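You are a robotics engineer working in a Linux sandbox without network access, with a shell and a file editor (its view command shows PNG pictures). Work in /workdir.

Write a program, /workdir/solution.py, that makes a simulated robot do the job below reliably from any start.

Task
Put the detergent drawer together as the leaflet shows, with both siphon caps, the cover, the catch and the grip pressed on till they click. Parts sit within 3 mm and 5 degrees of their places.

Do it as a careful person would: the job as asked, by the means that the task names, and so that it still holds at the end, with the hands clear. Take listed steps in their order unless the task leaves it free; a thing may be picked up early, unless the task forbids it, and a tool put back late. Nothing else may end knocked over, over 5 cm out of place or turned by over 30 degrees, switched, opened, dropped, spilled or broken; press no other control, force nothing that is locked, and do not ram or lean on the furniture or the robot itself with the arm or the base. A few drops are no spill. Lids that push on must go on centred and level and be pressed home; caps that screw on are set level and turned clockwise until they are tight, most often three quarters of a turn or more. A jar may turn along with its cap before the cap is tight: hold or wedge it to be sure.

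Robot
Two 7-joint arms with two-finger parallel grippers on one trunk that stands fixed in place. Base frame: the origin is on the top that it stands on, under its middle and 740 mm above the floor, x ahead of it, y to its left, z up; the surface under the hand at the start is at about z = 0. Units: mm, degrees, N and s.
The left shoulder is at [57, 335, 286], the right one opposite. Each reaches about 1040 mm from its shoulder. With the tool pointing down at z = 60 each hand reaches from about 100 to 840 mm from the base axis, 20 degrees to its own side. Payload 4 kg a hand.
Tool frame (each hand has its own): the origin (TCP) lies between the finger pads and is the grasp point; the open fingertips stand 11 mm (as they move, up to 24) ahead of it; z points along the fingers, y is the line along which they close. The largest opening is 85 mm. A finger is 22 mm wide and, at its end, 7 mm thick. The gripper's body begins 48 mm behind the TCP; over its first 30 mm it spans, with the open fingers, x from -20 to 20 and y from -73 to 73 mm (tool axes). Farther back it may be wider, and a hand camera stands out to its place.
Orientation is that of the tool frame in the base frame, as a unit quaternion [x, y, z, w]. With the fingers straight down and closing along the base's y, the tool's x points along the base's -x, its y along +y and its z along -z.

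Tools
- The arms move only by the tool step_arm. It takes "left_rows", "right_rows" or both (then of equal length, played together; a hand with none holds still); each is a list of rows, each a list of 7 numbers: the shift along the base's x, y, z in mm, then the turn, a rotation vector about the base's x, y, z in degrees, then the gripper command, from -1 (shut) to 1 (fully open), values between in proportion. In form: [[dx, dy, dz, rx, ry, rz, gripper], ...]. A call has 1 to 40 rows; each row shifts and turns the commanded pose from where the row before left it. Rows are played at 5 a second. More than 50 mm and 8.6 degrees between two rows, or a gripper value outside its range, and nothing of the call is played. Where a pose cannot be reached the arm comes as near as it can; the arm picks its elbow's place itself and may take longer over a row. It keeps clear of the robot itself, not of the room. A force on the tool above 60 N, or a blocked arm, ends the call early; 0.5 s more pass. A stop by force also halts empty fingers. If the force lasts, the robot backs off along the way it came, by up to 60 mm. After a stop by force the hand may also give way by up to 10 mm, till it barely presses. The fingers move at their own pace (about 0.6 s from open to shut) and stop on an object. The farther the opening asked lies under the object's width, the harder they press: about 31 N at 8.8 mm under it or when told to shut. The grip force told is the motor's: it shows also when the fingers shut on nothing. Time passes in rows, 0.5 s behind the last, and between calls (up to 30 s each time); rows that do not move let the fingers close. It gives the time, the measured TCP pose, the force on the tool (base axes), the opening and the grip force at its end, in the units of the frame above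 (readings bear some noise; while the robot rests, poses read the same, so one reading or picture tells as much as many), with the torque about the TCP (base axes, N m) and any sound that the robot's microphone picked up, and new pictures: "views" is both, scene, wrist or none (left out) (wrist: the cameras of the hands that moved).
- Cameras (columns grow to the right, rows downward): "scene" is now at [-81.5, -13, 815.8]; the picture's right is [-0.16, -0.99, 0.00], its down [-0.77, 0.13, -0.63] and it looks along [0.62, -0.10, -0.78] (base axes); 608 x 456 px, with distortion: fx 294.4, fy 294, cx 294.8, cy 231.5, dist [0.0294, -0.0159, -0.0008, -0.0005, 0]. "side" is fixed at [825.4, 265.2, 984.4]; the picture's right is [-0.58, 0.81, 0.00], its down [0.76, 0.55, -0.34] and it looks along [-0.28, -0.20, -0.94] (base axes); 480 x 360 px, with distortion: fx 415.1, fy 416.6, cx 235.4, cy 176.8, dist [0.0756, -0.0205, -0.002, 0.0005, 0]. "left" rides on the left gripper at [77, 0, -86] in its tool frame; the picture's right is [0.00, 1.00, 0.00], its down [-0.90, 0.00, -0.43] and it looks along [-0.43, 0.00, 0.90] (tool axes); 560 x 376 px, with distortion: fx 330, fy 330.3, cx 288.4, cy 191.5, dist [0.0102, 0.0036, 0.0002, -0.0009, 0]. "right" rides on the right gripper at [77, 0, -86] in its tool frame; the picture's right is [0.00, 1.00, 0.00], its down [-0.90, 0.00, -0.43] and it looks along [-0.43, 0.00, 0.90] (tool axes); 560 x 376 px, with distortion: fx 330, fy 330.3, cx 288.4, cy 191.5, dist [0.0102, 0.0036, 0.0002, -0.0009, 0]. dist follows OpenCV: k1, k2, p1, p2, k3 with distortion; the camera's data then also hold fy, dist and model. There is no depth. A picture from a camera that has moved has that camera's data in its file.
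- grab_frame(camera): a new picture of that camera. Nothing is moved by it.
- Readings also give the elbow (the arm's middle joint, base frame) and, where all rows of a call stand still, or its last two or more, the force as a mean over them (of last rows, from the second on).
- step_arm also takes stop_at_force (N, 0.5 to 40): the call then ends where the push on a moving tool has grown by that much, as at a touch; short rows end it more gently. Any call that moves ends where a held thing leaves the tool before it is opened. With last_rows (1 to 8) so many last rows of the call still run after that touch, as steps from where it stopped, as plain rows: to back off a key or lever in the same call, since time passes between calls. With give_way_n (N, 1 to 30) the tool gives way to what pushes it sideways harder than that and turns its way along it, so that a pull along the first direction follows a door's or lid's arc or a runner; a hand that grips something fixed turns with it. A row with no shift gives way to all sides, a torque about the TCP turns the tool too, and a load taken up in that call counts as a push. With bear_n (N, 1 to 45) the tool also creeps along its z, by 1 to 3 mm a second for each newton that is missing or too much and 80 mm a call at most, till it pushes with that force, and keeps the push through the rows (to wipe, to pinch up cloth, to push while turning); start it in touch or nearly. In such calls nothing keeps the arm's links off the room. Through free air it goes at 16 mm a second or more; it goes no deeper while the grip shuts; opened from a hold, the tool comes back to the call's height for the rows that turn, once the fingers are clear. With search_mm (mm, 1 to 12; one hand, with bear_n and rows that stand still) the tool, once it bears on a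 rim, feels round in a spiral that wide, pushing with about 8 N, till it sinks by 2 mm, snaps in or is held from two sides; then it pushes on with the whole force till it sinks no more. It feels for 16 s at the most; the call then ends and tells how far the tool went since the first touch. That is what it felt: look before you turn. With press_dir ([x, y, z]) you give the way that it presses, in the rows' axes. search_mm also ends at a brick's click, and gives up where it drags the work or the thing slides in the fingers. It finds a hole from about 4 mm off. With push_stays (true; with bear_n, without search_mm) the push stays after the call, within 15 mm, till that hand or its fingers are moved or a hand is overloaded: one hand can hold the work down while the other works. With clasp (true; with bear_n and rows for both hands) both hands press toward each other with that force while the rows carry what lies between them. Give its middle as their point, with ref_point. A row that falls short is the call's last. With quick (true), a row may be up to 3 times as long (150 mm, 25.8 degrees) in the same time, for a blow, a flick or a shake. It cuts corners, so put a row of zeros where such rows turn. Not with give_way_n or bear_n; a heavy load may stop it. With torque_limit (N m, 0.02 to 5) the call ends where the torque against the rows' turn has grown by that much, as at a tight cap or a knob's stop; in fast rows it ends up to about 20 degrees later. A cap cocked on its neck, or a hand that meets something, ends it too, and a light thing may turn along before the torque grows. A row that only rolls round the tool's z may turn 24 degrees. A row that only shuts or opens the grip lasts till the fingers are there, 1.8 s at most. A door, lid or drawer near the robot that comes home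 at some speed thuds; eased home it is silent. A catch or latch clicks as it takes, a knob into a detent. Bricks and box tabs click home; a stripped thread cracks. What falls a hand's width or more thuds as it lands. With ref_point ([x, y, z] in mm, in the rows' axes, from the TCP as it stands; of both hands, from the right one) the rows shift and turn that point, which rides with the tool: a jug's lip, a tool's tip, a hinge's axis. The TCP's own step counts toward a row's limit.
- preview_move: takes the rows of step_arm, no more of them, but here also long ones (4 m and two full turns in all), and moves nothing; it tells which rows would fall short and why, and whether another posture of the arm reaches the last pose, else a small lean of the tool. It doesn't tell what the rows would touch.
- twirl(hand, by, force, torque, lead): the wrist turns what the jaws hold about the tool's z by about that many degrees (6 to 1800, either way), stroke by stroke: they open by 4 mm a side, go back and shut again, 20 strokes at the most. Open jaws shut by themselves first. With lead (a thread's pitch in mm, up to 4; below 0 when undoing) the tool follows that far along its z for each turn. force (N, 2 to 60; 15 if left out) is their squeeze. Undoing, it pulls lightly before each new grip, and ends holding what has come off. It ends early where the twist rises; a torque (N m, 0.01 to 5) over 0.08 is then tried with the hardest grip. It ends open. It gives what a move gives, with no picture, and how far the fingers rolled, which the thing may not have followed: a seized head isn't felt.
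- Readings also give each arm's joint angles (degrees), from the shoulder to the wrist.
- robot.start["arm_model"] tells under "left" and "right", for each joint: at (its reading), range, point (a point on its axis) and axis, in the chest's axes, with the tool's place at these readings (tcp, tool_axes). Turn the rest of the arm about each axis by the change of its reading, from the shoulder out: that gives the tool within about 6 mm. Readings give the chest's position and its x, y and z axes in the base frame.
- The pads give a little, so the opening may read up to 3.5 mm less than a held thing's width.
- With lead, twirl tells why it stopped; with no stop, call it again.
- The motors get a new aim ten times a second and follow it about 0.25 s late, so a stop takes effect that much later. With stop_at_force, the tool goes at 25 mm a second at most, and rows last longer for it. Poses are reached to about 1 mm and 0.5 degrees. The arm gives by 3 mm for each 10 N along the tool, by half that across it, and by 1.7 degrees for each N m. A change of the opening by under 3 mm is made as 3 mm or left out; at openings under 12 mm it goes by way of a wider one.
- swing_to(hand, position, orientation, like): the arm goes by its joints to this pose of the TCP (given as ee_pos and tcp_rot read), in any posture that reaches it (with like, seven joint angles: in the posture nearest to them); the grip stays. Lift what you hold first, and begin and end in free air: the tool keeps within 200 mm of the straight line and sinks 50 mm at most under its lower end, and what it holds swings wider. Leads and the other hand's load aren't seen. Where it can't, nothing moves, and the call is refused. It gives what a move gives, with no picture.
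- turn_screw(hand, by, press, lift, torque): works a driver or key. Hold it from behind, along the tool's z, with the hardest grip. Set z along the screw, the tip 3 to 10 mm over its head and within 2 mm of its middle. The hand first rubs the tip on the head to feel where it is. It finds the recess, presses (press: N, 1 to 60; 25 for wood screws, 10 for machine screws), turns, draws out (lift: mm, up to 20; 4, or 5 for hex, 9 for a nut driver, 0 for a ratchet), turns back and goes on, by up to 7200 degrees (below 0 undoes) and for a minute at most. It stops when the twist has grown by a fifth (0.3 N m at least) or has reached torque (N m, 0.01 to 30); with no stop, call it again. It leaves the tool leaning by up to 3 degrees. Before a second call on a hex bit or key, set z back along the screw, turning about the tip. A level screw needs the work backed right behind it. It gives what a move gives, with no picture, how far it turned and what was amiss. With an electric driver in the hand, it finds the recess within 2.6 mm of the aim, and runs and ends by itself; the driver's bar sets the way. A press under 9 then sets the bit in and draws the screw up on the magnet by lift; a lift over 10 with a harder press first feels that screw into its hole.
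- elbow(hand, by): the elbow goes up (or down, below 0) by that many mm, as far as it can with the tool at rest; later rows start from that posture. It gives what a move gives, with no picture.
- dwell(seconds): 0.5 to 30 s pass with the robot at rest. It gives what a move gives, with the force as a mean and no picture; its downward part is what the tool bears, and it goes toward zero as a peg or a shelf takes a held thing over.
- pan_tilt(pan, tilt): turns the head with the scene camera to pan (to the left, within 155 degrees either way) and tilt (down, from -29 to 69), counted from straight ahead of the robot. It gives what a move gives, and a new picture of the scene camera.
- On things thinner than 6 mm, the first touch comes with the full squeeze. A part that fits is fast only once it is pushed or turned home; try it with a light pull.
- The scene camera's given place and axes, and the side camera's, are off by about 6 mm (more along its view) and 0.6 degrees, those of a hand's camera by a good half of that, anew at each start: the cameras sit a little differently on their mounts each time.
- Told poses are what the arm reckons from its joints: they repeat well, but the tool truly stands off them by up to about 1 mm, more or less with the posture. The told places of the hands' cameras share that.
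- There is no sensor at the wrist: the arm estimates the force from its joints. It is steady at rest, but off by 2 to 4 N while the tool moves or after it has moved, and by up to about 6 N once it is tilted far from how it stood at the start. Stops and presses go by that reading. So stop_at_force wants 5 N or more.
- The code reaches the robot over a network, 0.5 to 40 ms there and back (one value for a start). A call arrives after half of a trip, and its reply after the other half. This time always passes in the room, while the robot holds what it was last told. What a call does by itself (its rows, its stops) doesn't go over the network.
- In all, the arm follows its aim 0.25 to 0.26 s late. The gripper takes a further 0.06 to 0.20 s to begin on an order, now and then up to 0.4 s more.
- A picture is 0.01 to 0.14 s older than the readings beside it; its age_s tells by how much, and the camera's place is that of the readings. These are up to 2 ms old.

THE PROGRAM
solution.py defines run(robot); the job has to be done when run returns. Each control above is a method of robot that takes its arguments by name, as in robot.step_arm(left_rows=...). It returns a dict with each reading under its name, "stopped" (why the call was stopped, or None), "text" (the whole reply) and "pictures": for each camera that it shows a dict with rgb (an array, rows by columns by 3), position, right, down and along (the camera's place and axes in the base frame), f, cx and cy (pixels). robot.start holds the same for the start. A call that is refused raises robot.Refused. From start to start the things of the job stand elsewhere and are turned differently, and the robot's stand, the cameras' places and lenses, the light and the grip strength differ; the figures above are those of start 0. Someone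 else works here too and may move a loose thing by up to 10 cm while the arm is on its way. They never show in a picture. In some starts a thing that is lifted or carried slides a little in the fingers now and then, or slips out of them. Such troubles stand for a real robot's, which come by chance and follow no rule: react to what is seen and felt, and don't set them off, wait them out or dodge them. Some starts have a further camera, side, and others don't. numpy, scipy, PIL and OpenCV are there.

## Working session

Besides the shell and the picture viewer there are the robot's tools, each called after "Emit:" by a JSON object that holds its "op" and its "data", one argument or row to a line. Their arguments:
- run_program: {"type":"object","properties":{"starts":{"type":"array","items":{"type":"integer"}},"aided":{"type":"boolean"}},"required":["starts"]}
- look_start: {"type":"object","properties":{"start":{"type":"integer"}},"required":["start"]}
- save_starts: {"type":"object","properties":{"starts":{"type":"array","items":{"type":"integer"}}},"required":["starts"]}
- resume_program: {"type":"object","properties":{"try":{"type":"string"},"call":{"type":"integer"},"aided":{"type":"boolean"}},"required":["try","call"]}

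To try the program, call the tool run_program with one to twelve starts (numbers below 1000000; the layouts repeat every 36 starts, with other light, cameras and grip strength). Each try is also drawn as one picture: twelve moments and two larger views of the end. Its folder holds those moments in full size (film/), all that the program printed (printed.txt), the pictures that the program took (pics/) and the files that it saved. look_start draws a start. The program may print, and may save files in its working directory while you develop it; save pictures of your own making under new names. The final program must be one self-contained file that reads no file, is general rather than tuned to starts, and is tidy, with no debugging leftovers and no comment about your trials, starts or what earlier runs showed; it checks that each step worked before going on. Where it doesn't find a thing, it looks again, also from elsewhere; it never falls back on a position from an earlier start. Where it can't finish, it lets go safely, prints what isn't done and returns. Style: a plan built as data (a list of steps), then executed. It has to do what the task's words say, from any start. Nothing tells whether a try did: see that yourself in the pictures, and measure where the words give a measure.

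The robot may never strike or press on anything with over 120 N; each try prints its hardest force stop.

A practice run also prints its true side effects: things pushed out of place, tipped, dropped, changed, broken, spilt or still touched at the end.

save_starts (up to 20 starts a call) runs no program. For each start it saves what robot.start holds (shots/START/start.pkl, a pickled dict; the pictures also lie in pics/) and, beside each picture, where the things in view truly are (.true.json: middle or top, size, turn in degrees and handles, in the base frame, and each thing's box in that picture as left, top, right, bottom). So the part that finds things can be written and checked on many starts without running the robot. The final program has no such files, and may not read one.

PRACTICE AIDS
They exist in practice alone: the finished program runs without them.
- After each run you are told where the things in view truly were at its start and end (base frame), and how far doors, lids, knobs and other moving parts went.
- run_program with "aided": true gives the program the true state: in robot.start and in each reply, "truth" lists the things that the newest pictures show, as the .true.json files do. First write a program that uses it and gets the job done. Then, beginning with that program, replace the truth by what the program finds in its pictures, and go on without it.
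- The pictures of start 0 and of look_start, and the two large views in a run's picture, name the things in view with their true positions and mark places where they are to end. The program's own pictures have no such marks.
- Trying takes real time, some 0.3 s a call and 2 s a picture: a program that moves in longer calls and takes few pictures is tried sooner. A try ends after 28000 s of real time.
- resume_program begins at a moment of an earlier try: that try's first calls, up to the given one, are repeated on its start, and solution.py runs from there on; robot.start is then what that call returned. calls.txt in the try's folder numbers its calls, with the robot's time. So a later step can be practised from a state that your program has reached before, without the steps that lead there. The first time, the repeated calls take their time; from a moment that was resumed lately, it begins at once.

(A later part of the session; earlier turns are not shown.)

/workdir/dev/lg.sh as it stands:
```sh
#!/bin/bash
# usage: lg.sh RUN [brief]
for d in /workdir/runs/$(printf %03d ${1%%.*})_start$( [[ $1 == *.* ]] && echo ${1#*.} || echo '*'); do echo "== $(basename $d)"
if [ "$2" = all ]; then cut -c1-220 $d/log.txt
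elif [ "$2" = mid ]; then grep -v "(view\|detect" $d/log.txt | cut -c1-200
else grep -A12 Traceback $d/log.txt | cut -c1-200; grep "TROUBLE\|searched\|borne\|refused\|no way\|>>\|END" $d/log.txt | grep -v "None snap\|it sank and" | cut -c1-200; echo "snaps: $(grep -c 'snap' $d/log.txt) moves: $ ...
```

```bash
cd /workdir && cat src/h_job.py src/i_plan.py
```

```text
# ---------------------------------------------------------------- skills

GOOD = 0.6         # the share of a thing's edges that has to show
ATTEMPTS = 8       # how often a step is taken up again
PRESS_FORCES = 18, 27, 36, 45

# The moves along and about the axes that are searched, for a part between the pads and for a thing on the table.
IN_HAND = np.arange(-12, 12.1, 1), [0], np.arange(-6, 21.1, 1.5), [0], np.arange(-21, 21.1, 1), [0]
ON_TABLE = np.arange(-12, 12.1, 1), np.arange(-12, 12.1, 1), (-2, 0, 2), [0], [0], np.arange(-4.5, 4.6, 0.75)


def direction(azimuth, tilt):
    """Downward, tilted toward an azimuth."""
    return about_z(azimuth) @ about_y(-tilt) @ (0, 0, -1)


def levelled(kind, T):
    """T turned about the thing's middle into the rest that it is nearest to, if it is near one."""
    for rest in kind.rests:
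        for up in (rest[2, :3], -rest[2, :3]):
            if angle(T[2, :3], up) < 3:
                middle = pose(*apply(T, kind.shape.middle))
                return middle @ pose(0, 0, 0, *np.degrees(np.cross(T[:3, :3] @ up, (0, 0, 1)))) @ inverse(middle) @ T
    return T


def flipped(kind, T):
    return T @ pose(*kind.shape.middle) @ pose(rx=180) @ pose(*-kind.shape.middle)


def apart(A, B, point):
    """How far a point of a thing, and by what angle the thing, is moved from pose A to pose B."""
    return norm(apply(A, point) - apply(B, point)), norm(turn_between(A, B))


class Job:
    """The things that the robot can do; each raises Failed if it did not work."""

    def __init__(self, robot):
        self.rig, scene = Rig(robot), robot.start["pictures"]["scene"]
        self.room = Room(self.rig.arms, View(scene, camera_pose(scene)))
        self.arm = self.rig.arms[0]
        self.things, self.seats, self.avoid = {}, {}, []
        for arm in self.rig.arms:
            self.view(arm, robot.start["pictures"][arm.name])

    # ------------------------------------------------------------ getting about

    def hand(self, arm):
        """Balls that fill the hand and what it holds, in the tool's frame."""
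        if arm.hold:
            return np.vstack([gripper_balls(arm.opening, arm.opening), placed(load_balls(arm.hold.thing.kind), arm.hold.seen)])
        return gripper_balls(max(arm.opening, arm.asked), min(arm.opening, arm.asked))

    def travel(self, arm, joints):
        """Takes the arm to a posture by a clear way; a part is carried low."""
        way = functools.partial(self.room.route, arm, hand=self.hand(arm), but=[arm.hold and arm.hold.thing], low=bool(arm.hold))
        postures = way(arm.joints, joints)
        for height in (150, 300) * (postures is None):
            stops = [arm.chain.lifted(q, height) for q in (arm.joints, joints)]
            for middle in (stops, [self.room.parked(arm)], [stops[0], self.room.parked(arm), stops[1]]):
                if postures is None and all(arm.chain.slack(q) > 0 for q in middle):
                    legs = [way(a, b) for a, b in itertools.pairwise([arm.joints, *middle, joints])]
                    postures = sum(legs, []) if all(legs) else None
        if postures is None:
            note("no way", arm.joints, joints)  #DBG
            raise Failed(f"the {arm.name} arm finds no clear way")
        for posture in postures:
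            self.rig.swing(arm, posture)

    def park(self, arm):
        if abs(arm.joints - self.room.parked(arm)).max() > 10:
            self.travel(arm, self.room.parked(arm))

    def go(self, arm, joints, opening=None):
        """Parks the other arm and takes this one to a posture, where it opens to opening."""
        if arm is not self.arm:
            self.park(self.arm)
            self.arm = arm
        if opening is not None and opening < arm.asked:
            self.rig.set_fingers(arm, opening)
        hold = arm.hold
        try:
            self.travel(arm, joints)
        except Failed:
            if arm.hold is hold:
                self.avoid.append((arm, arm.chain.forward(joints)[0]))
            raise
        if opening is not None:
            self.rig.set_fingers(arm, opening)

    def back_off(self):
        """Raises the working hand out of whatever it is close to."""
        arm = self.arm
        balls = placed(self.hand(arm), arm.tool)
        if min(self.room.gap(balls, [arm.hold and arm.hold.thing]), (balls @ (0, 0, 1, -1)).min()) < 20:
            self.rig.step(arm, raised(arm.tool, 45), 5, stop_at_force=25)

    # ------------------------------------------------------------ looking

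    def view(self, arm, picture=None):
        picture = picture or self.rig.picture(arm)
        view = View(picture, arm.tool @ arm.camera, (finger_shape(arm.opening), arm.tool))
        if arm.table is None:
            arm.table = commonest_tint(view, self.room.top[::3], self.room.tint)
        view.table = arm.table
        record(view, arm)  #DBG
        return view

    def look_at(self, target, distances, directions, opening=60):
        """A view of target along the first of directions that a hand can take; a hand that holds a part looks itself."""
        hold, options = self.arm.hold, []
        for (k, along), distance, arm in itertools.product(enumerate(directions), distances, [self.arm] if hold else self.rig.arms):
            aim = Rotation.align_vectors([along], [(0, 0, 1)])[0].as_rotvec(degrees=True)
            for roll in range(0, 360, 30):
                tool = pose(*(target - distance * along), *aim) @ pose(rz=roll) @ inverse(NOMINAL_CAMERA)
                joints = arm.chain.posture(tool, 0)
                if joints is not None and tilt(tool) < 65:
                    effort = abs(joints - arm.joints).max() / 40 + 2 * SWITCH_COST * (arm is not self.arm) + tilt(tool) / 15
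                    options.append((4 * k + 4 * distances.index(distance) + effort, arm, tool))
        hand = (self.hand(self.arm) if hold else gripper_balls(opening, opening)) + (0, 0, 0, 10)
        for _, arm, tool in sorted(options, key=lambda option: option[0]):
            postures = not shunned(self.avoid, arm, tool) and self.room.posture(arm, tool, hand, but=[hold and hold.thing])
            if postures:
                self.go(arm, postures[0], None if hold else opening)
                return self.view(arm)
        raise Failed("no hand can take the view that is needed")

    def look_down(self, target, distance):
        outward = heading(target)
        return self.look_at(target, [distance, 1.25 * distance], [direction(outward + a, t) for a, t in
                                                                  ((0, 0), (0, 15), (180, 15), (0, 30), (180, 30), (0, 45))], 85)

    def scan(self, offset=0):
        """Views of the whole table within reach."""
        targets = [(190, 150), (190, -130), (470, -130), (750, -130), (750, 150), (470, 150)]
        return [self.look_down((u + offset) * self.room.along + (w + offset / 2) * self.room.across, 480 - abs(offset)) for u, w in targets]

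    def with_riders(self, thing):
        """A thing, and all that moves with it."""
        riders = [part for part, seat in self.seats.items() if seat.on == thing.name]
        riders += [part for part in self.things.values() if thing.kind is STAND and part.kind in (COMB, FLAP) and part not in self.seats]
        return [thing] + [rider for part in riders for rider in self.with_riders(part)]

    def detect(self, thing, views, centre, extent, rests):
        """The best fit of a thing in views, among the others whose places are known; or None."""
        left_out = self.with_riders(thing) + [t for t in self.room.things if t.astray]
        others = [t for t in self.room.things if t not in left_out and t.pose is not None]
        among, fits = self.room.shapes(left_out), []
        if thing.kind in (COMB, FLAP):
            fits += [settle(thing.kind, self.things["stand"].pose @ pose(x, 0, 5), views, among) for x in (-25, 25)]
            rests = [rest for rest in rests if rest[2, 2] < 0.9]
        fits += search(thing.kind, rests, views, centre, extent, among, self.room.edges)
        fits = [f for f in fits if f.support > GOOD and not any(
            t.kind.shape.distance(apply(inverse(t.pose) @ f.pose, thing.kind.shape.middle[None]))[0] < 2 for t in others)]
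        note("detect", thing.name, [(round(float(f.support), 2), int(f.score), apply(f.pose, thing.kind.shape.middle).round()) for f in sorted(fits, key=lambda f: -f.score)][:3])  #DBG
        return max(fits, key=lambda f: f.score, default=None)

    def survey(self, wanted):
        """Parks the arms, then finds each of the wanted things (name, kind, how it lies) and what else is in the way."""
        for arm in self.rig.arms:
            self.rig.swing(arm, self.room.parked(arm))
        for name, kind, _ in wanted:
            self.things[name] = Thing(name, kind)
        self.room.things += self.things.values()
        views = []
        for offset in (0, 90, -90):
            views += self.scan(offset)
            for name, kind, rest in wanted:
                thing = self.things[name]
                if thing.pose is None and (kind not in (COMB, FLAP) or self.things["stand"].pose is not None):
                    found = self.detect(thing, views, 480 * self.room.along, 560, kind.rests if offset else [kind.rests[rest]])
                    thing.pose = found and levelled(kind, found.pose)
            missing = [name for name, thing in self.things.items() if thing.pose is None]
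            if not missing:
                break
        else:
            raise Failed("not found: " + ", ".join(missing))
        leaflet = self.things["leaflet"]
        leaflet.pose = fit_against_table(LEAFLET.shape, leaflet.pose, views)
        self.room.walls = [max(self.room.walls, key=lambda wall: wall[0] @ leaflet.middle)]
        self.room.map_clutter(views)
        overlay(views, self.room.shapes(), self.room)  #DBG

    def relocate(self, thing):
        """Finds a thing that is no longer where it was: from here, from above, then anywhere."""
        centre = thing.middle * (1, 1, 0)
        looks = [(lambda: [self.view(self.arm)], 130), (lambda: [self.look_down(centre, 330)], 220), (self.scan, 600), (lambda: self.scan(90), 600)]
        for look, extent in looks:
            views = look()
            if thing.kind in (COMB, FLAP):
                stand = self.things["stand"]
                found = self.detect(stand, views, stand.middle * (1, 1, 0), 130, STAND.rests)
                stand.pose = found.pose if found else stand.pose
            found = self.detect(thing, views, centre, extent, thing.kind.rests)
            overlay(views, [(thing.kind.shape, found.pose)] if found else [])  #DBG
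            if found:
                self.put(thing, levelled(thing.kind, found.pose))
                thing.astray = thing.socket_seen = False
                return
        raise Failed(f"the {thing.name} is nowhere to be seen")

    def put(self, thing, T):
        """Notes where a thing is, and with it what has been fitted to it."""
        thing.pose = T
        for part, seat in self.seats.items():
            if seat.on == thing.name:
                self.put(part, T @ seat.pose)

    def miss(self, thing, why="is not where it was"):
        """Notes that a thing, with whatever it is fitted to, has to be looked for; gives the failure."""
        whole = thing
        while whole in self.seats:
            whole = self.things[self.seats[whole].on]
        whole.astray = True
        return Failed(f"the {thing.name} {why}")

    def sight(self, thing, view):
        """Corrects the pose of a loose part, and tells its ends apart if one of them shows."""
        found = settle(thing.kind, thing.pose, [view], self.room.shapes([thing]))
        note("sight", thing.name, round(found.support, 2), int(found.length), (found.pose - thing.pose)[:3, 3], turn_between(thing.pose, found.pose))  #DBG
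        overlay([view], [(thing.kind.shape, found.pose)])  #DBG
        if found.support < GOOD:
            raise self.miss(thing)
        thing.pose = levelled(thing.kind, found.pose)
        for T in (thing.pose, flipped(thing.kind, thing.pose)) * bool(thing.kind.socket):
            darkness = hollow(thing.kind, T, view)
            if darkness is not None:
                note("hole", darkness)  #DBG
                thing.pose, thing.socket_seen = T if darkness > 0.25 else flipped(thing.kind, T), True

    def find_socket(self, thing):
        """Looks at an end of a part that lies on its side, to tell which one has the socket."""
        axis = heading(thing.pose[:3, 2])
        directions = [direction(axis + end + aside, tilt) for tilt, aside in ((45, 0), (36, 0), (45, 25), (45, -25)) for end in (0, 180)]
        self.sight(thing, self.look_at(thing.middle, [150, 190], directions))
        if not thing.socket_seen:
            self.avoid.append((self.arm, self.arm.tool))
            raise Failed(f"the socket of the {thing.name} was not seen")

    def measure_hold(self, arm, view):
        """Finds how the part sits in the fingers, by the edges that have come along since the last look; tells if it has."""
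        hold, steady = arm.hold, copy.copy(view)
        steady.earlier, hold.image = [hold.image], view.image
        pinch = np.array([0, 0, fingertip(arm.opening) - 8])
        found = fit_widely(hold.thing.kind.shape, arm.tool @ hold.settled, steady, (0.25, 0.1, 0.6, 0.15, 0.3, 0.15), arm.tool @ pose(*pinch), IN_HAND)
        change = inverse(pose(*pinch)) @ inverse(arm.tool) @ found.pose @ inverse(hold.taken) @ pose(*pinch)  #DBG
        note("in hand", round(found.support, 2), int(found.length), arm.opening, change[:3, 3], turn_between(np.eye(4), change))  #DBG
        if found.support < 0.5:
            return False
        hold.thing.pose, hold.seen = found.pose, inverse(arm.tool) @ found.pose
        if max(apart(inverse(hold.settled), inverse(hold.seen), pinch)) > 3:
            hold.settled = hold.seen
        hold.poor |= max(apart(inverse(hold.taken), inverse(hold.seen), pinch)) > 10 and hold.thing.kind not in (COMB, FLAP)
        return True

    def measure(self, base, view):
        """Corrects the pose of a thing that others are fitted to."""
        shape = base.kind.shape
        found = fit_widely(shape, base.pose, view, (3, 3, 1.5, 0.4, 0.4, 2), base.pose @ pose(*shape.middle), ON_TABLE, self.room.shapes([base]))
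        note("measure", base.name, round(found.support, 2), int(found.length), (found.pose - base.pose)[:3, 3], turn_between(base.pose, found.pose))  #DBG
        overlay([view], [(shape, found.pose)] + [(a.hold.thing.kind.shape, a.hold.thing.pose) for a in self.rig.arms if a.hold])  #DBG
        if found.support < GOOD:
            raise self.miss(base)
        self.put(base, found.pose)

    # ------------------------------------------------------------ handling

    def take(self, thing, move):
        arm, planned = move.arm, thing.pose
        self.go(arm, move.take.back, min(move.width + SPREAD, 85))
        self.sight(thing, self.view(arm))
        if max(apart(planned, thing.pose, thing.kind.shape.middle)) > 9:
            raise Failed(f"the {thing.name} lies otherwise than planned")
        goal = thing.pose @ move.grasp
        self.rig.step(arm, goal @ pose(z=-30))
        stopped = self.rig.step(arm, goal @ pose(z=-8), 5, stop_at_force=10) or self.rig.step(arm, goal, 2, stop_at_force=10)
        there = not stopped or norm((arm.tool - goal)[:3, 3]) < 2.5
        if there:
            self.rig.set_fingers(arm, 0)
        note("gripped", arm.opening, move.width, (inverse(goal) @ arm.tool)[:3, 3], arm.force)  #DBG
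        if not (there and max(move.width - 4, 1) < arm.opening < move.width + 2.5):
            self.let_go(arm, move.width + SPREAD - arm.opening)
            raise self.miss(thing, "was not gripped")
        taken = shifted(inverse(move.grasp), (inverse(arm.tool) @ goal)[:3, 3] * (1, 0, 1))
        arm.hold = Hold(thing, arm.opening, taken, taken, taken)
        self.rig.step(arm, raised(arm.tool, 20), 5, stop_at_force=20)
        self.rig.step(arm, raised(goal, LIFT))
        arm.hold.image = self.view(arm).image

    def let_go(self, arm, spread):
        arm.hold = None
        self.rig.set_fingers(arm, min(arm.opening + spread, 85))
        self.rig.step(arm, arm.tool @ pose(z=-APPROACH), 10)

    def set_down(self, arm, target):
        thing = arm.hold.thing
        for height in (50, 30):
            seen = self.measure_hold(arm, self.view(arm))
            goal = target @ inverse(arm.hold.seen)
            self.rig.step(arm, raised(goal, height if not seen else 25))
            if seen:
                break
        stopped = self.rig.step(arm, raised(goal, 7), 3, stop_at_force=8)
        if stopped and seen:
            self.avoid.append((arm, goal))
            raise Failed(f"something is in the way of the {thing.name}")
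        if not stopped:
            self.rig.step(arm, raised(goal, -5), 1, stop_at_force=5)
        note("set down", (arm.tool - goal)[:3, 3], arm.force)  #DBG
        self.let_go(arm, SPREAD)
        thing.pose, thing.astray = target, not seen

    def line_up(self, arm, base, place, mouth):
        """Brings the held part just above its guide, looking and correcting; gives the tool's pose for the seat."""
        hold = arm.hold
        for look in range(5):
            view = self.view(arm)
            seen = self.measure_hold(arm, view)
            self.measure(base, view)
            if hold.poor:
                raise Failed(f"the {hold.thing.name} has slid in the fingers")
            target = base.pose @ place
            goal, off = target @ inverse(hold.seen), norm((inverse(target) @ hold.thing.pose)[:2, 3])
            note("off", off)  #DBG
            self.rig.step(arm, shifted(goal, (mouth + (25 + 15 * (look % 2) if not seen else 5 if look else 12)) * target[:3, 2]), 8)
            if seen and look and off < 1.5:
                return goal
        hold.poor = True
        raise Failed(f"the {hold.thing.name} could not be lined up")

    def insert(self, arm, seat, target):
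        """Lowers the held part into its guide, feeling for it where it stands on the rim, and lets go."""
        thing, base = arm.hold.thing, self.things[seat.on]
        place, entered = inverse(base.pose) @ target, max(seat.mouth - 10, seat.mouth / 2 + 0.75)
        for _ in range(3):
            goal = self.line_up(arm, base, place, seat.mouth)
            self.rig.step(arm, shifted(goal, -4 * base.pose[:3, 2]), 1.5, stop_at_force=8)
            note("pushed", (arm.tool - goal)[:3, 3], arm.force, self.rig.clicks)  #DBG
            if (arm.tool - goal)[2, 3] > entered:
                self.rig.bear(arm, 12, search_mm=4)
                note("searched", (arm.tool - goal)[:3, 3], arm.force, self.rig.clicks)  #DBG
            elif (arm.tool - goal)[2, 3] > seat.loose + 3:
                self.rig.bear(arm, 12)
                note("borne", (arm.tool - goal)[:3, 3], arm.force, self.rig.clicks)  #DBG
            height = (arm.tool - goal)[2, 3]
            if height < entered:
                arm.hold, self.seats[thing] = None, seat
                self.put(base, base.pose)
                self.let_go(arm, 0.6 * SPREAD)
                return height
            self.rig.step(arm, raised(arm.tool, 25), 5)
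        arm.hold.poor = True
        raise Failed(f"the {thing.name} does not go in")

    def press(self, thing, forces):
        """Presses on the middle of a part's top with the closed fingertips, harder till it clicks; gives its height over the seat."""
        top = apply(thing.pose, (0, 0, thing.kind.shape.high[2]))
        options = []
        for arm, yaw, lean in itertools.product(self.rig.arms, range(0, 360, 15), (0, 10, -10, 20, -20, 30, -30)):
            tool = pose(*top, rz=yaw) @ pose(ry=180 + lean) @ pose(-7 * np.sign(lean), 0, -fingertip(0))
            cost = reach_cost(arm, tool[None])[0] + (lean / 5) ** 2 + norm(turn_between(arm.tool, tool)) / 30 + 20 * (arm is not self.arm)
            options += [(cost, arm, tool)] * bool(cost < np.inf)
        for _, arm, tool in sorted(options, key=lambda option: option[0]):
            postures = not shunned(self.avoid, arm, tool) and self.room.posture(arm, tool, gripper_balls(0, 0), [raised(tool, 55)], [thing])
            if postures:
                break
        else:
            raise Failed(f"no hand can press on the {thing.name}")
        self.go(arm, postures[1], 0)
        planned, clicks = thing.pose, self.rig.clicks
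        self.measure(self.things[self.seats[thing].on], self.view(arm))
        tool = thing.pose @ inverse(planned) @ tool
        self.rig.step(arm, raised(tool, 40))
        if self.rig.step(arm, raised(tool, 8), 3, stop_at_force=6) or self.rig.step(arm, raised(tool, -8), 1.5, stop_at_force=6):
            note("touched", (arm.tool - tool)[:3, 3], arm.force, self.rig.clicks)  #DBG
            for force in forces:
                if self.rig.clicks == clicks and (force == forces[0] or (arm.tool - tool)[2, 3] < 6):
                    self.rig.bear(arm, force)
                    note("pressed", force, (arm.tool - tool)[:3, 3], arm.force, self.rig.clicks)  #DBG
        height = (arm.tool - tool)[2, 3]
        self.rig.step(arm, raised(tool, 55), 10)
        return height

    def in_seat(self, thing):
        """Whether the part shows in its seat, from here or from above."""
        base = self.things[self.seats[thing].on]
        for look in (lambda: self.view(self.arm), lambda: self.look_down(thing.middle, 220)):
            view = look()
            self.measure(base, view)
            found = fit(thing.kind.shape, thing.pose, [view], (1, 1, 0.3, 0.5, 0.5, 1), reaches=(5, 3, 2), among=self.room.shapes([thing]))
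            note("check", found.support, int(found.length), (inverse(thing.pose) @ found.pose)[:3, 3], turn_between(thing.pose, found.pose))  #DBG
            overlay([view], [(thing.kind.shape, found.pose)])  #DBG
            shift, turn = apart(thing.pose, found.pose, thing.kind.shape.middle)
            if found.support > 0.7 and shift < 3 and turn < 5:
                return True
        return False

    def carry(self, thing, seat):
        """Takes a part one move nearer to its seat; gives the height at which it was let go there."""
        if thing.kind.socket and not thing.socket_seen and not self.arm.hold and abs(thing.pose[2, 2]) < 0.7:
            self.find_socket(thing)
        move = Planner(self.room, thing, self.things[seat.on], seat, self.arm, self.avoid).next_move()
        note("MOVE", thing.name, move.arm.name, round(tilt(thing.pose @ move.grasp)), round(tilt(move.target @ move.grasp)), move.width, move.seated, move.target[:3, 3])  #DBG
        if move.take:
            self.take(thing, move)
        self.go(move.arm, move.leave.up)
        return self.insert(move.arm, seat, move.target) if move.seated else self.set_down(move.arm, move.target)

    def mount(self, name, seat):
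        """Brings a part to its seat and presses it home."""
        thing, clicks, height = self.things[name], self.rig.clicks, 0
        self.avoid = []
        for attempt in range(ATTEMPTS):
            try:
                if attempt:
                    self.back_off()
                for other in self.things.values():
                    if other.astray:
                        self.relocate(other)
                for _ in range(3):
                    if thing not in self.seats:
                        height = self.carry(thing, seat)
                if thing not in self.seats:
                    raise Failed(f"the {name} has not got to its seat")
                if seat.click and self.rig.clicks == clicks:
                    height = self.press(thing, PRESS_FORCES)
                elif not seat.click and height > 2.5:
                    height = self.press(thing, PRESS_FORCES[:1])
                if self.rig.clicks > clicks if seat.click else abs(height) < 5 and self.in_seat(thing):
                    return
                del self.seats[thing]
                raise self.miss(thing, "is not home")
            except Failed as failure:
                note("TROUBLE", failure)  #DBG
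                if attempt == ATTEMPTS - 1:
                    raise

    def clear_hands(self):
        """Puts down what is still held, and parks the arms."""
        self.avoid = []
        self.back_off()
        if self.arm.hold:
            thing = self.arm.hold.thing
            move = Planner(self.room, thing, thing, Seat(thing.name, pose(), 0, 0), self.arm, self.avoid).put_away()
            self.go(move.arm, move.leave.up)
            self.set_down(move.arm, move.target)
        for arm in self.rig.arms:
            self.park(arm)


# ---------------------------------------------------------------- the plan

# What stands on the table, and in which of its rests; each is looked for among the ones before it.
THINGS = [("leaflet", LEAFLET, 0), ("body", BODY, 0), ("stand", STAND, 0), ("liquid flap", FLAP, 0), ("powder comb", COMB, 0),
          ("softener cover", COVER, 0), ("front panel", PANEL, 0), ("release catch", CATCH, 0), ("first siphon cap", CAP, 1),
          ("second siphon cap", CAP, 1), ("grip", GRIP, 0)]

# The leaflet's steps, in its order.
PLAN = [
    (Job.survey, THINGS),
    (Job.mount, "powder comb", Seat("body", pose(-70, -31.5, 4), mouth=46, loose=6)),
    (Job.mount, "liquid flap", Seat("body", pose(45, -31.5, 4), mouth=46, loose=6)),
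    (Job.mount, "first siphon cap", Seat("body", pose(-88, 31.5, 4), mouth=32, loose=16, click=True)),
    (Job.mount, "second siphon cap", Seat("body", pose(-32, 31.5, 4), mouth=32, loose=16, click=True)),
    (Job.mount, "softener cover", Seat("body", pose(-60, 31.5, 45.5), mouth=4.5, loose=1, click=True)),
    (Job.mount, "release catch", Seat("body", pose(60, 31.5, 40), mouth=12, loose=3, click=True)),
    (Job.mount, "front panel", Seat("body", pose(135.5, 0, 1), mouth=49, loose=1)),
    (Job.mount, "grip", Seat("front panel", pose(0, 0, 70), mouth=10, loose=3, click=True)),
    (Job.clear_hands,),
]


def run(robot):
    job = Job(robot)
    for number, (skill, *arguments) in enumerate(PLAN):
        try:
            skill(job, *arguments)
        except Failed as failure:
            left = [step[1] for step in PLAN[number:] if step[0] is Job.mount]
            print(f"Stopped, as {failure}.  Not fitted: {', '.join(left) or 'nothing'}.")
            job.clear_hands()
            return
```

```bash
cd /workdir && dev/lg.sh 16 mid; cat dev/dbg.py; cat dev/lib.py; cat dev/t13.py; cat dev/ed.py; cat build.py
```

```text
== 016_start4
[2 18s] no way [ -8.8   0.2  -8.4  51.8   0.1 102.   90. ] [ 19.09  -2.81   0.   103.25 -19.09  96.51 131.6 ]
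[3 25s] no way [ -6.7   6.6  -8.9  33.4   2.3 114.1  89. ] [ -0.5   0.    0.   52.    0.  102.   90. ]
[3 25s] Traceback (most recent call last):
  File "solution.py", line 1589, in run
    skill(job, *arguments)
    ~~~~~^^^^^^^^^^^^^^^^^
  File "solution.py", line 1279, in survey
    views += self.scan(offset)
             ~~~~~~~~~^^^^^^^^
  File "solution.py", line 1248, in scan
    return [self.look_down((u + offset) * self.room.along + (w + offset / 2) * self.room.across, 480 - abs(offset)) for u, w in targets]
            ~~~~~~~~~~~~~~^^^^^^^^^^^^^^^^^^^^^^^^^^^^^^^^^^^^^^^^^^^^^^^^^^^^^^^^^^^^^^^^^^^^^^^^^^^^^^^^^^^^^^^^^
  File "solution.py", line 1242, in look_down
    return self.look_at(target, [distance, 1.25 * distance], [direction(outward + a, t) for a, t in
           ~~~~~~~~~~~~^^^^^^^^^^^^^^^^^^^^^^^^^^^^^^^^^^^^^^^^^^^^^^^^^^^^^^^^^^^^^^^^^^^^^^^^^^^^
                                                              ((0, 0), (0, 15), (180, 15), (0, 30), (180, 30), (0, 45))], 85)
                                                              ^^^^^^^^^^^^^^^^^^^^^^^^^^^^^^^^^^^^^^^^^^^^^^^^^^^^^^^^^^^^^^^
  File "solution.py", line 1236, in look_at
    self.go(arm, postures[0], None if hold else opening)
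    ~~~~~~~^^^^^^^^^^^^^^^^^^^^^^^^^^^^^^^^^^^^^^^^^^^^^
  File "solution.py", line 1195, in go
    self.travel(arm, joints)
    ~~~~~~~~~~~^^^^^^^^^^^^^
  File "solution.py", line 1178, in travel
    raise Failed(f"the {arm.name} arm finds no clear way")
<run_path>.Failed: the left arm finds no clear way

During handling of the above exception, another exception occurred:

Traceback (most recent call last):
  File "solution.py", line 1625, in run
    try: _run(robot)
         ~~~~^^^^^^^
  File "solution.py", line 1593, in run
    job.clear_hands()
    ~~~~~~~~~~~~~~~^^
  File "solution.py", line 1560, in clear_hands
    self.park(arm)
    ~~~~~~~~~^^^^^
  File "solution.py", line 1184, in park
    self.travel(arm, self.room.parked(arm))
    ~~~~~~~~~~~^^^^^^^^^^^^^^^^^^^^^^^^^^^^
  File "solution.py", line 1178, in travel
    raise Failed(f"the {arm.name} arm finds no clear way")
<run_path>.Failed: the left arm finds no clear way

[3 25s] END cpu 8.1 pics 2
== 016_start5
[41 85s] MOVE powder comb right 22 23 28 True [635.85  80.06   2.4 ]
[48 110s] sight powder comb 0.92 360 [2.76 0.59 1.27] [ 0.    0.01 -0.35]
[52 116s] gripped 28.1 28 [-0.43 -0.04 -0.77] [ 2.3  0.2 -1.2]
[57 124s] refused [24.7 62.1 -0.1 27.9  3.3 69.4 94.3] [25.66 55.5  -0.29 41.72 -8.08 65.16 -0.76]
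[61 136s]   >> swing_to stopped (right hand): the held thing left the tool; the commanded pose is now the measured one None
[61 136s] TROUBLE the powder comb has left the fingers
[72 149s] no way [ 78.    4.4  -4.1  95.8  11.3  56.7 -26.3] [ 129.11  -16.88   20.    113.32   29.49   91.98 -111.82]
[72 149s] TROUBLE the right arm finds no clear way
[99 188s] TROUBLE no grasp takes the powder comb to its seat
[99 188s] TROUBLE no grasp takes the powder comb to its seat
[99 188s] TROUBLE no grasp takes the powder comb to its seat
[99 188s] TROUBLE no grasp takes the powder comb to its seat
[99 188s] TROUBLE no grasp takes the powder comb to its seat
[99 188s] TROUBLE no grasp takes the powder comb to its seat
[101 204s] END cpu 48.25 pics 27


import pickle, time, traceback
np.set_printoptions(precision=2, suppress=True, linewidth=220)
_D = dict(calls=0, pics=0, clock=0, n=0, views=[])
def note(*a):
    with open('log.txt', 'a') as f:
        print(f"[{_D['calls']} {_D['clock']:.0f}s]", *[round(float(x), 2) if isinstance(x, (float, np.floating)) else x for x in a], file=f)
def trace(tool, reply):
    _D['calls'] += 1; _D['clock'] = reply['clock']
    st = reply['stopped']
    if reply.get('heard') or (st and 'changed by as much' not in str(st)): note('  >>', tool, st, reply.get('heard'))
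def record(view, arm):
    view.number = _D['pics']; _D['pics'] += 1
    if view.number > 1: _D['calls'] += 1
    pickle.dump(dict(pic=view.lens, camera=arm.camera, table=arm.table, opening=arm.opening, arm=arm.name, tool=arm.tool, held=arm.hold and arm.hold.settled, load=arm.hold and arm.hold.thing.name), open(f'v{view.number:03d}.pkl', 'wb'))
def overlay(views, items, room=None):
    for view in views:
        f = 2; im = cv2.resize(np.asarray(view.lens['rgb'])[..., ::-1], None, fx=f, fy=f, interpolation=cv2.INTER_CUBIC)
        for sh, T in items:
            idx = sh.seen_from(apply(inverse(T), view.eye))
            if len(idx):
                for u, v in ((view.pixels(apply(T, sh.points[idx])) + .5) * f - .5).clip(-100, 5000): cv2.circle(im, (int(u * 16), int(v * 16)), 14, (0, 255, 255), -1, cv2.LINE_AA, 4)
        cv2.putText(im, str(view.number), (10, 40), 0, 1.3, (0, 0, 255), 3)
        cv2.imwrite(f'o{view.number:03d}.jpg', im, [1, 88])
    note('  (view', *[v.number for v in views], ')')
    if room is not None: pickle.dump((room.from_clutter.astype('f2'), [(t.name, t.pose) for t in room.things], room.walls), open('room.pkl', 'wb'))
_run = run
def run(robot):
    t = time.process_time()
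    try: _run(robot)
    except Exception: note(traceback.format_exc()); raise
    finally: note('END cpu', time.process_time() - t, 'pics', _D['pics'])
import glob,pickle,json,time,sys
for _f in sorted(glob.glob('/workdir/src/*.py')): exec(compile(open(_f).read(),_f,'exec'))
np.set_printoptions(precision=2,suppress=True,linewidth=200)
def draw(view,items,f=2,crop=True,m=25):
    im=cv2.resize(np.asarray(view.lens['rgb'])[...,::-1],None,fx=f,fy=f,interpolation=cv2.INTER_CUBIC); al=[]
    for sh,T in items:
        idx=sh.seen_from(apply(inverse(T),view.eye)); uv=(view.pixels(apply(T,sh.points[idx]))+.5)*f-.5; al.append(uv)
        for u,v in uv.clip(-100,5000): cv2.circle(im,(int(u*16),int(v*16)),12,(0,255,255),-1,cv2.LINE_AA,4)
    if crop and al:
        uv=np.vstack(al); a=np.maximum(uv.min(0)-m,0).astype(int); b=np.maximum(uv.max(0)+m,a+5).astype(int); im=im[a[1]:b[1],a[0]:b[0]]
    return im
def tile(ims,W=1800):
    rows=[];cur=[];w=0
    for im in ims:
        if not im.size: continue
        if w+im.shape[1]>W and cur: rows.append(cur);cur=[];w=0
        cur.append(im[:,:W]);w+=cur[-1].shape[1]
    rows.append(cur); out=[]
    for r in rows:
        H=max(i.shape[0] for i in r); R=np.zeros((H,W,3),'u1'); x=0
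        for i in r: R[:i.shape[0],x:x+i.shape[1]]=i; x+=i.shape[1]
        out.append(R)
    return np.vstack(out)
NAMES={'detergent drawer body':(BODY,4),'drawer front panel':(PANEL,-4),'drawer grip':(GRIP,0),'liquid flap':(FLAP,0),'powder comb':(COMB,0),'release catch':(CATCH,0),'siphon cap':(CAP,0),'slotted drying stand':(STAND,0),'softener cover':(COVER,0),'detergent drawer leaflet':(LEAFLET,0)}
def true_pose(t):
    k,dx=NAMES[t['name']]; T=pose(*t['centre'],rz=t['yaw'])
    if k is CAP: return k,T@pose(ry=90)@pose(z=-19.5)
    return k,T@pose(-dx,0,-t['size'][2]/2)
def truth(s):
    th={}
    for f in sorted(glob.glob(f'/workdir/shots/{s}/pics/*.true.json')):
        for t in json.load(open(f))['things']:
            if t['name'] in NAMES: th[(t['name'],tuple(t['centre']))]=(t['name'],*true_pose(t))
    return list(th.values())
def start(s): return pickle.load(open(f'/workdir/shots/{s}/start.pkl','rb'))
STARTS=[i for i in range(36) if i!=26]
GRID=np.stack(np.meshgrid(np.arange(150,800,10),np.arange(-150,350,10),[0]),-1).reshape(-1,3).astype(float)
def handview(pic,M,w,table=None):
    v=View(pic,M,(finger_shape(w),camera_pose(pic)@inverse(NOMINAL_CAMERA))); v.table=commonest_tint(v,GRID) if table is None else table; return v
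def loadpic(r,n):
    p=json.load(open(f'/workdir/runs/{r}/pics/{n}.json')); p['rgb']=cv2.imread(f'/workdir/runs/{r}/pics/{n}.png')[...,::-1].copy(); return p
def note(*a): print(*a)
def record(*a): pass
def overlay(*a): pass
def trace(*a): pass
def rundir(r): return (lambda a:glob.glob(f'/workdir/runs/{int(a[0]):03d}_start'+(a[1] if a[1:] else '*'))[0])(str(r).split('.'))
def runview(r,n):
    d=pickle.load(open(f'{rundir(r)}/v{n:03d}.pkl','rb')); v=View(d['pic'],d['tool']@d['camera'],(finger_shape(d['opening']),d['tool'])); v.table=d['table']; v.d=d; return v
class R: pass
def runjob(r):
    o=R(); d=rundir(r); s=int(d.split('start')[1]); o.start=start(s%36); o.start['pictures']={c:loadpic(d.split('/')[-1],'000_'+c) for c in('left','right','scene')}; return Job(o),s
exec(open('/workdir/dev/lib.py').read())
def loadroom(r):
    job,s=runjob(r); fc,th,walls=pickle.load(open(rundir(r)+'/room.pkl','rb')); K={n:k for n,k,_ in THINGS}
    job.room.from_clutter=fc.astype(float); job.room.walls=walls
    for n,T in th:
        if n in K: job.things[n]=Thing(n,K[n],T); job.room.things.append(job.things[n])
    return job
for r,ai,pairs in (('13.4',0,[([25.1,36.2,2.7,108.1,-138.7,-4.6,56.3],[24.17,34.98,4.04,109.1,-32.76,4.88,-56.6]),([16.5,35.3,-6.9,108.8,-141.9,-5.3,55],[21.83,33.96,4.2,109.09,-15.61,8.74,-79.81]),([-23.2,38.8,-43.1,113.4,-151.4,-14.9,25.6],[8.2,30.46,5.37,115.54,-63.77,27.56,-75.43])]),('13.5',1,[([29.8,43.2,-13.7,88.1,-30,9.4,15],[29.87,43.12,-14.28,90.62,-112.8,-4.83,94.89]),([35.3,42.2,-5,90.8,-31.9,2.5,10.3],[29.71,41.99,-15.92,96.75,-77.2,-15.42,53.89])])):
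    job=loadroom(r); arm=job.rig.arms[ai]; hand=gripper_balls(18,18)
    for a,b in pairs:
        for q in np.linspace(a,b,5):
            T=arm.chain.forward(q)[0]; hb=placed(hand,T)
            print(T[:3,3].round(),round(tilt(T)),'gap',round(job.room.arm_gap(arm,q,hand)),'low',(hb@(0,0,1,-1)).min().round(),end=' | ')
        print()
def sub(p, a, b):
    s=open(p).read(); assert s.count(a)==1, (p,s.count(a),a); open(p,'w').write(s.replace(a,b))
def between(p, a, b, new):
    s=open(p).read(); i=s.index(a); j=s.index(b,i+1) if b else len(s); open(p,'w').write(s[:i]+new+s[j:])
A,B,C,V,E,F,G,H,I=['/workdir/src/'+n+'.py' for n in 'a_geom b_parts c_kin d_vision e_rig f_room g_planner h_job i_plan'.split()]
import glob,sys,re
s=''.join(open(f).read() for f in sorted(glob.glob('/workdir/src/*.py')))
if 'final' in sys.argv: s=''.join(l for l in s.splitlines(True) if not l.rstrip().endswith('#DBG'))
else:
    s+=open('/workdir/dev/dbg.py').read()
    for f in sys.argv[1:]: s+=open(f).read()
open('/workdir/solution.py','w').write(s); compile(s,'solution','exec'); print(len(s.splitlines()),'lines')
```

```bash
cd /workdir && ls runs; ls runs/016_start5 | head -80; cat runs/016_start5/printed.txt | head -30; tail -40 runs/016_start5/calls.txt | cut -c1-250
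```

```text
002_start1
004_start0
005_start0
006_start0
007_start0
008_start4
009_start4
010_start4
011_start4
012_start3
012_start4
013_start4
013_start5
014_start4
015_start4
016_start4
016_start5
calls.txt
film
film.png
log.txt
o002.jpg
o003.jpg
o004.jpg
o005.jpg
o006.jpg
o007.jpg
o008.jpg
o009.jpg
o010.jpg
o011.jpg
o012.jpg
o013.jpg
o014.jpg
o016.jpg
o017.jpg
o019.jpg
o020.jpg
o021.jpg
o022.jpg
o023.jpg
o024.jpg
o025.jpg
o026.jpg
pics
printed.txt
room.pkl
solution.py
v000.pkl
v001.pkl
v002.pkl
v003.pkl
v004.pkl
v005.pkl
v006.pkl
v007.pkl
v008.pkl
v009.pkl
v010.pkl
v011.pkl
v012.pkl
v013.pkl
v014.pkl
v015.pkl
v016.pkl
v017.pkl
v018.pkl
v019.pkl
v020.pkl
v021.pkl
v022.pkl
v023.pkl
v024.pkl
v025.pkl
v026.pkl
Stopped, as no grasp takes the powder comb to its seat.  Not fitted: powder comb, liquid flap, first siphon cap, second siphon cap, softener cover, release catch, front panel, grip.
62 137.8 s step_arm
63 138.8 s dwell
64 138.8 s grab_frame
65 140.9 s swing_to
66 142.4 s swing_to
67 143.9 s step_arm
68 144.9 s dwell
69 144.9 s grab_frame
70 148.4 s swing_to
71 149.4 s dwell
72 149.4 s grab_frame
73 156.2 s dwell
74 156.2 s grab_frame
75 157.8 s swing_to
76 159.4 s swing_to
77 160.4 s swing_to
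78 161.5 s swing_to
79 162.5 s dwell
80 162.5 s grab_frame
81 166.1 s swing_to
82 167.1 s dwell
83 167.1 s grab_frame
84 173.1 s swing_to
85 174.0 s swing_to
86 175.0 s dwell
87 175.0 s grab_frame
88 177.3 s swing_to
89 178.3 s dwell
90 178.3 s grab_frame
91 181.2 s swing_to
92 182.2 s dwell
93 182.2 s grab_frame
94 184.6 s swing_to
95 185.6 s dwell
96 185.6 s grab_frame
97 187.5 s swing_to
98 188.5 s dwell
99 188.5 s grab_frame
100 202.3 s swing_to
101 203.5 s swing_to
```

```bash
cd /workdir && sed -n 40,64p runs/016_start5/calls.txt | cut -c1-250; dev/lg.sh 16.5 all | sed -n 1,60p
```

```text
40 85.3 s dwell
41 85.4 s grab_frame
42 94.1 s swing_to
43 95.2 s step_arm
44 100.8 s swing_to
45 106.3 s swing_to
46 109.5 s swing_to
47 110.5 s dwell
48 110.5 s grab_frame
49 111.6 s step_arm
50 113.1 s step_arm
51 114.4 s step_arm
52 115.5 s step_arm
53 116.8 s step_arm
54 118.0 s step_arm
55 119.0 s dwell
56 119.1 s grab_frame
57 123.6 s swing_to
58 126.7 s swing_to
59 129.8 s swing_to
60 133.7 s swing_to
61 135.5 s swing_to
62 137.8 s step_arm
63 138.8 s dwell
64 138.8 s grab_frame
== 016_start5
[23 44s] detect leaflet []
[23 44s] detect body [(0.94, 2245, array([612., 157.,  24.])), (0.76, 1273, array([611., 149.,  24.]))]
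[23 44s] detect stand [(0.88, 518, array([807., -45.,   8.]))]
[23 44s] detect liquid flap [(0.88, 220, array([782., -45.,  36.]))]
[23 44s] detect powder comb [(0.87, 167, array([832., -47.,  36.]))]
[23 44s] detect softener cover [(0.96, 909, array([619., -68.,  12.]))]
[23 44s] detect front panel [(0.87, 801, array([318.,  25.,  39.])), (0.74, 565, array([318.,  17.,  39.]))]
[23 44s] detect release catch [(0.85, 76, array([ 364., -133.,    8.])), (0.84, 75, array([ 364., -133.,    8.])), (0.84, 75, array([ 364., -133.,    8.]))]
[23 44s] detect first siphon cap [(0.92, 128, array([ 611., -145.,    8.])), (0.92, 127, array([ 611., -145.,    8.])), (0.87, 120, array([ 611., -145.,    8.]))]
[23 44s] detect second siphon cap [(0.91, 89, array([ 715., -145.,    9.])), (0.91, 89, array([ 715., -145.,    9.])), (0.91, 89, array([ 715., -145.,    9.]))]
[23 44s] detect grip [(0.84, 350, array([370., -55.,   7.])), (0.75, 268, array([373., -62.,   7.])), (0.67, 183, array([364., -43.,   7.]))]
[41 85s] detect leaflet [(0.92, 1356, array([ 532., -309.,  133.]))]
[41 85s]   (view 2 3 4 5 6 7 8 9 10 11 12 13 )
[41 85s] MOVE powder comb right 22 23 28 True [635.85  80.06   2.4 ]
[48 110s] sight powder comb 0.92 360 [2.76 0.59 1.27] [ 0.    0.01 -0.35]
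[48 110s]   (view 14 )
[52 116s] gripped 28.1 28 [-0.43 -0.04 -0.77] [ 2.3  0.2 -1.2]
[57 124s] refused [24.7 62.1 -0.1 27.9  3.3 69.4 94.3] [25.66 55.5  -0.29 41.72 -8.08 65.16 -0.76]
[61 136s]   >> swing_to stopped (right hand): the held thing left the tool; the commanded pose is now the measured one None
[61 136s] TROUBLE the powder comb has left the fingers
[64 139s] detect stand []
[64 139s] detect powder comb []
[64 139s]   (view 16 )
[69 145s] detect stand [(0.84, 179, array([808., -46.,   9.]))]
[69 145s] detect powder comb []
[69 145s]   (view 17 )
[72 149s] no way [ 78.    4.4  -4.1  95.8  11.3  56.7 -26.3] [ 129.11  -16.88   20.    113.32   29.49   91.98 -111.82]
[72 149s] TROUBLE the right arm finds no clear way
[74 156s] detect stand []
[74 156s] detect powder comb []
[74 156s]   (view 19 )
[80 162s] detect stand [(0.84, 178, array([808., -46.,   9.]))]
[80 162s] detect powder comb []
[80 162s]   (view 20 )
[99 188s] detect stand [(0.89, 523, array([809., -46.,  10.]))]
[99 188s] detect powder comb [(0.78, 139, array([912., 174.,   3.])), (0.84, 138, array([917., 173.,   2.]))]
[99 188s]   (view 21 22 23 24 25 26 )
[99 188s] TROUBLE no grasp takes the powder comb to its seat
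[99 188s] TROUBLE no grasp takes the powder comb to its seat
[99 188s] TROUBLE no grasp takes the powder comb to its seat
[99 188s] TROUBLE no grasp takes the powder comb to its seat
[99 188s] TROUBLE no grasp takes the powder comb to its seat
[99 188s] TROUBLE no grasp takes the powder comb to its seat
[101 204s] END cpu 48.25 pics 27
```

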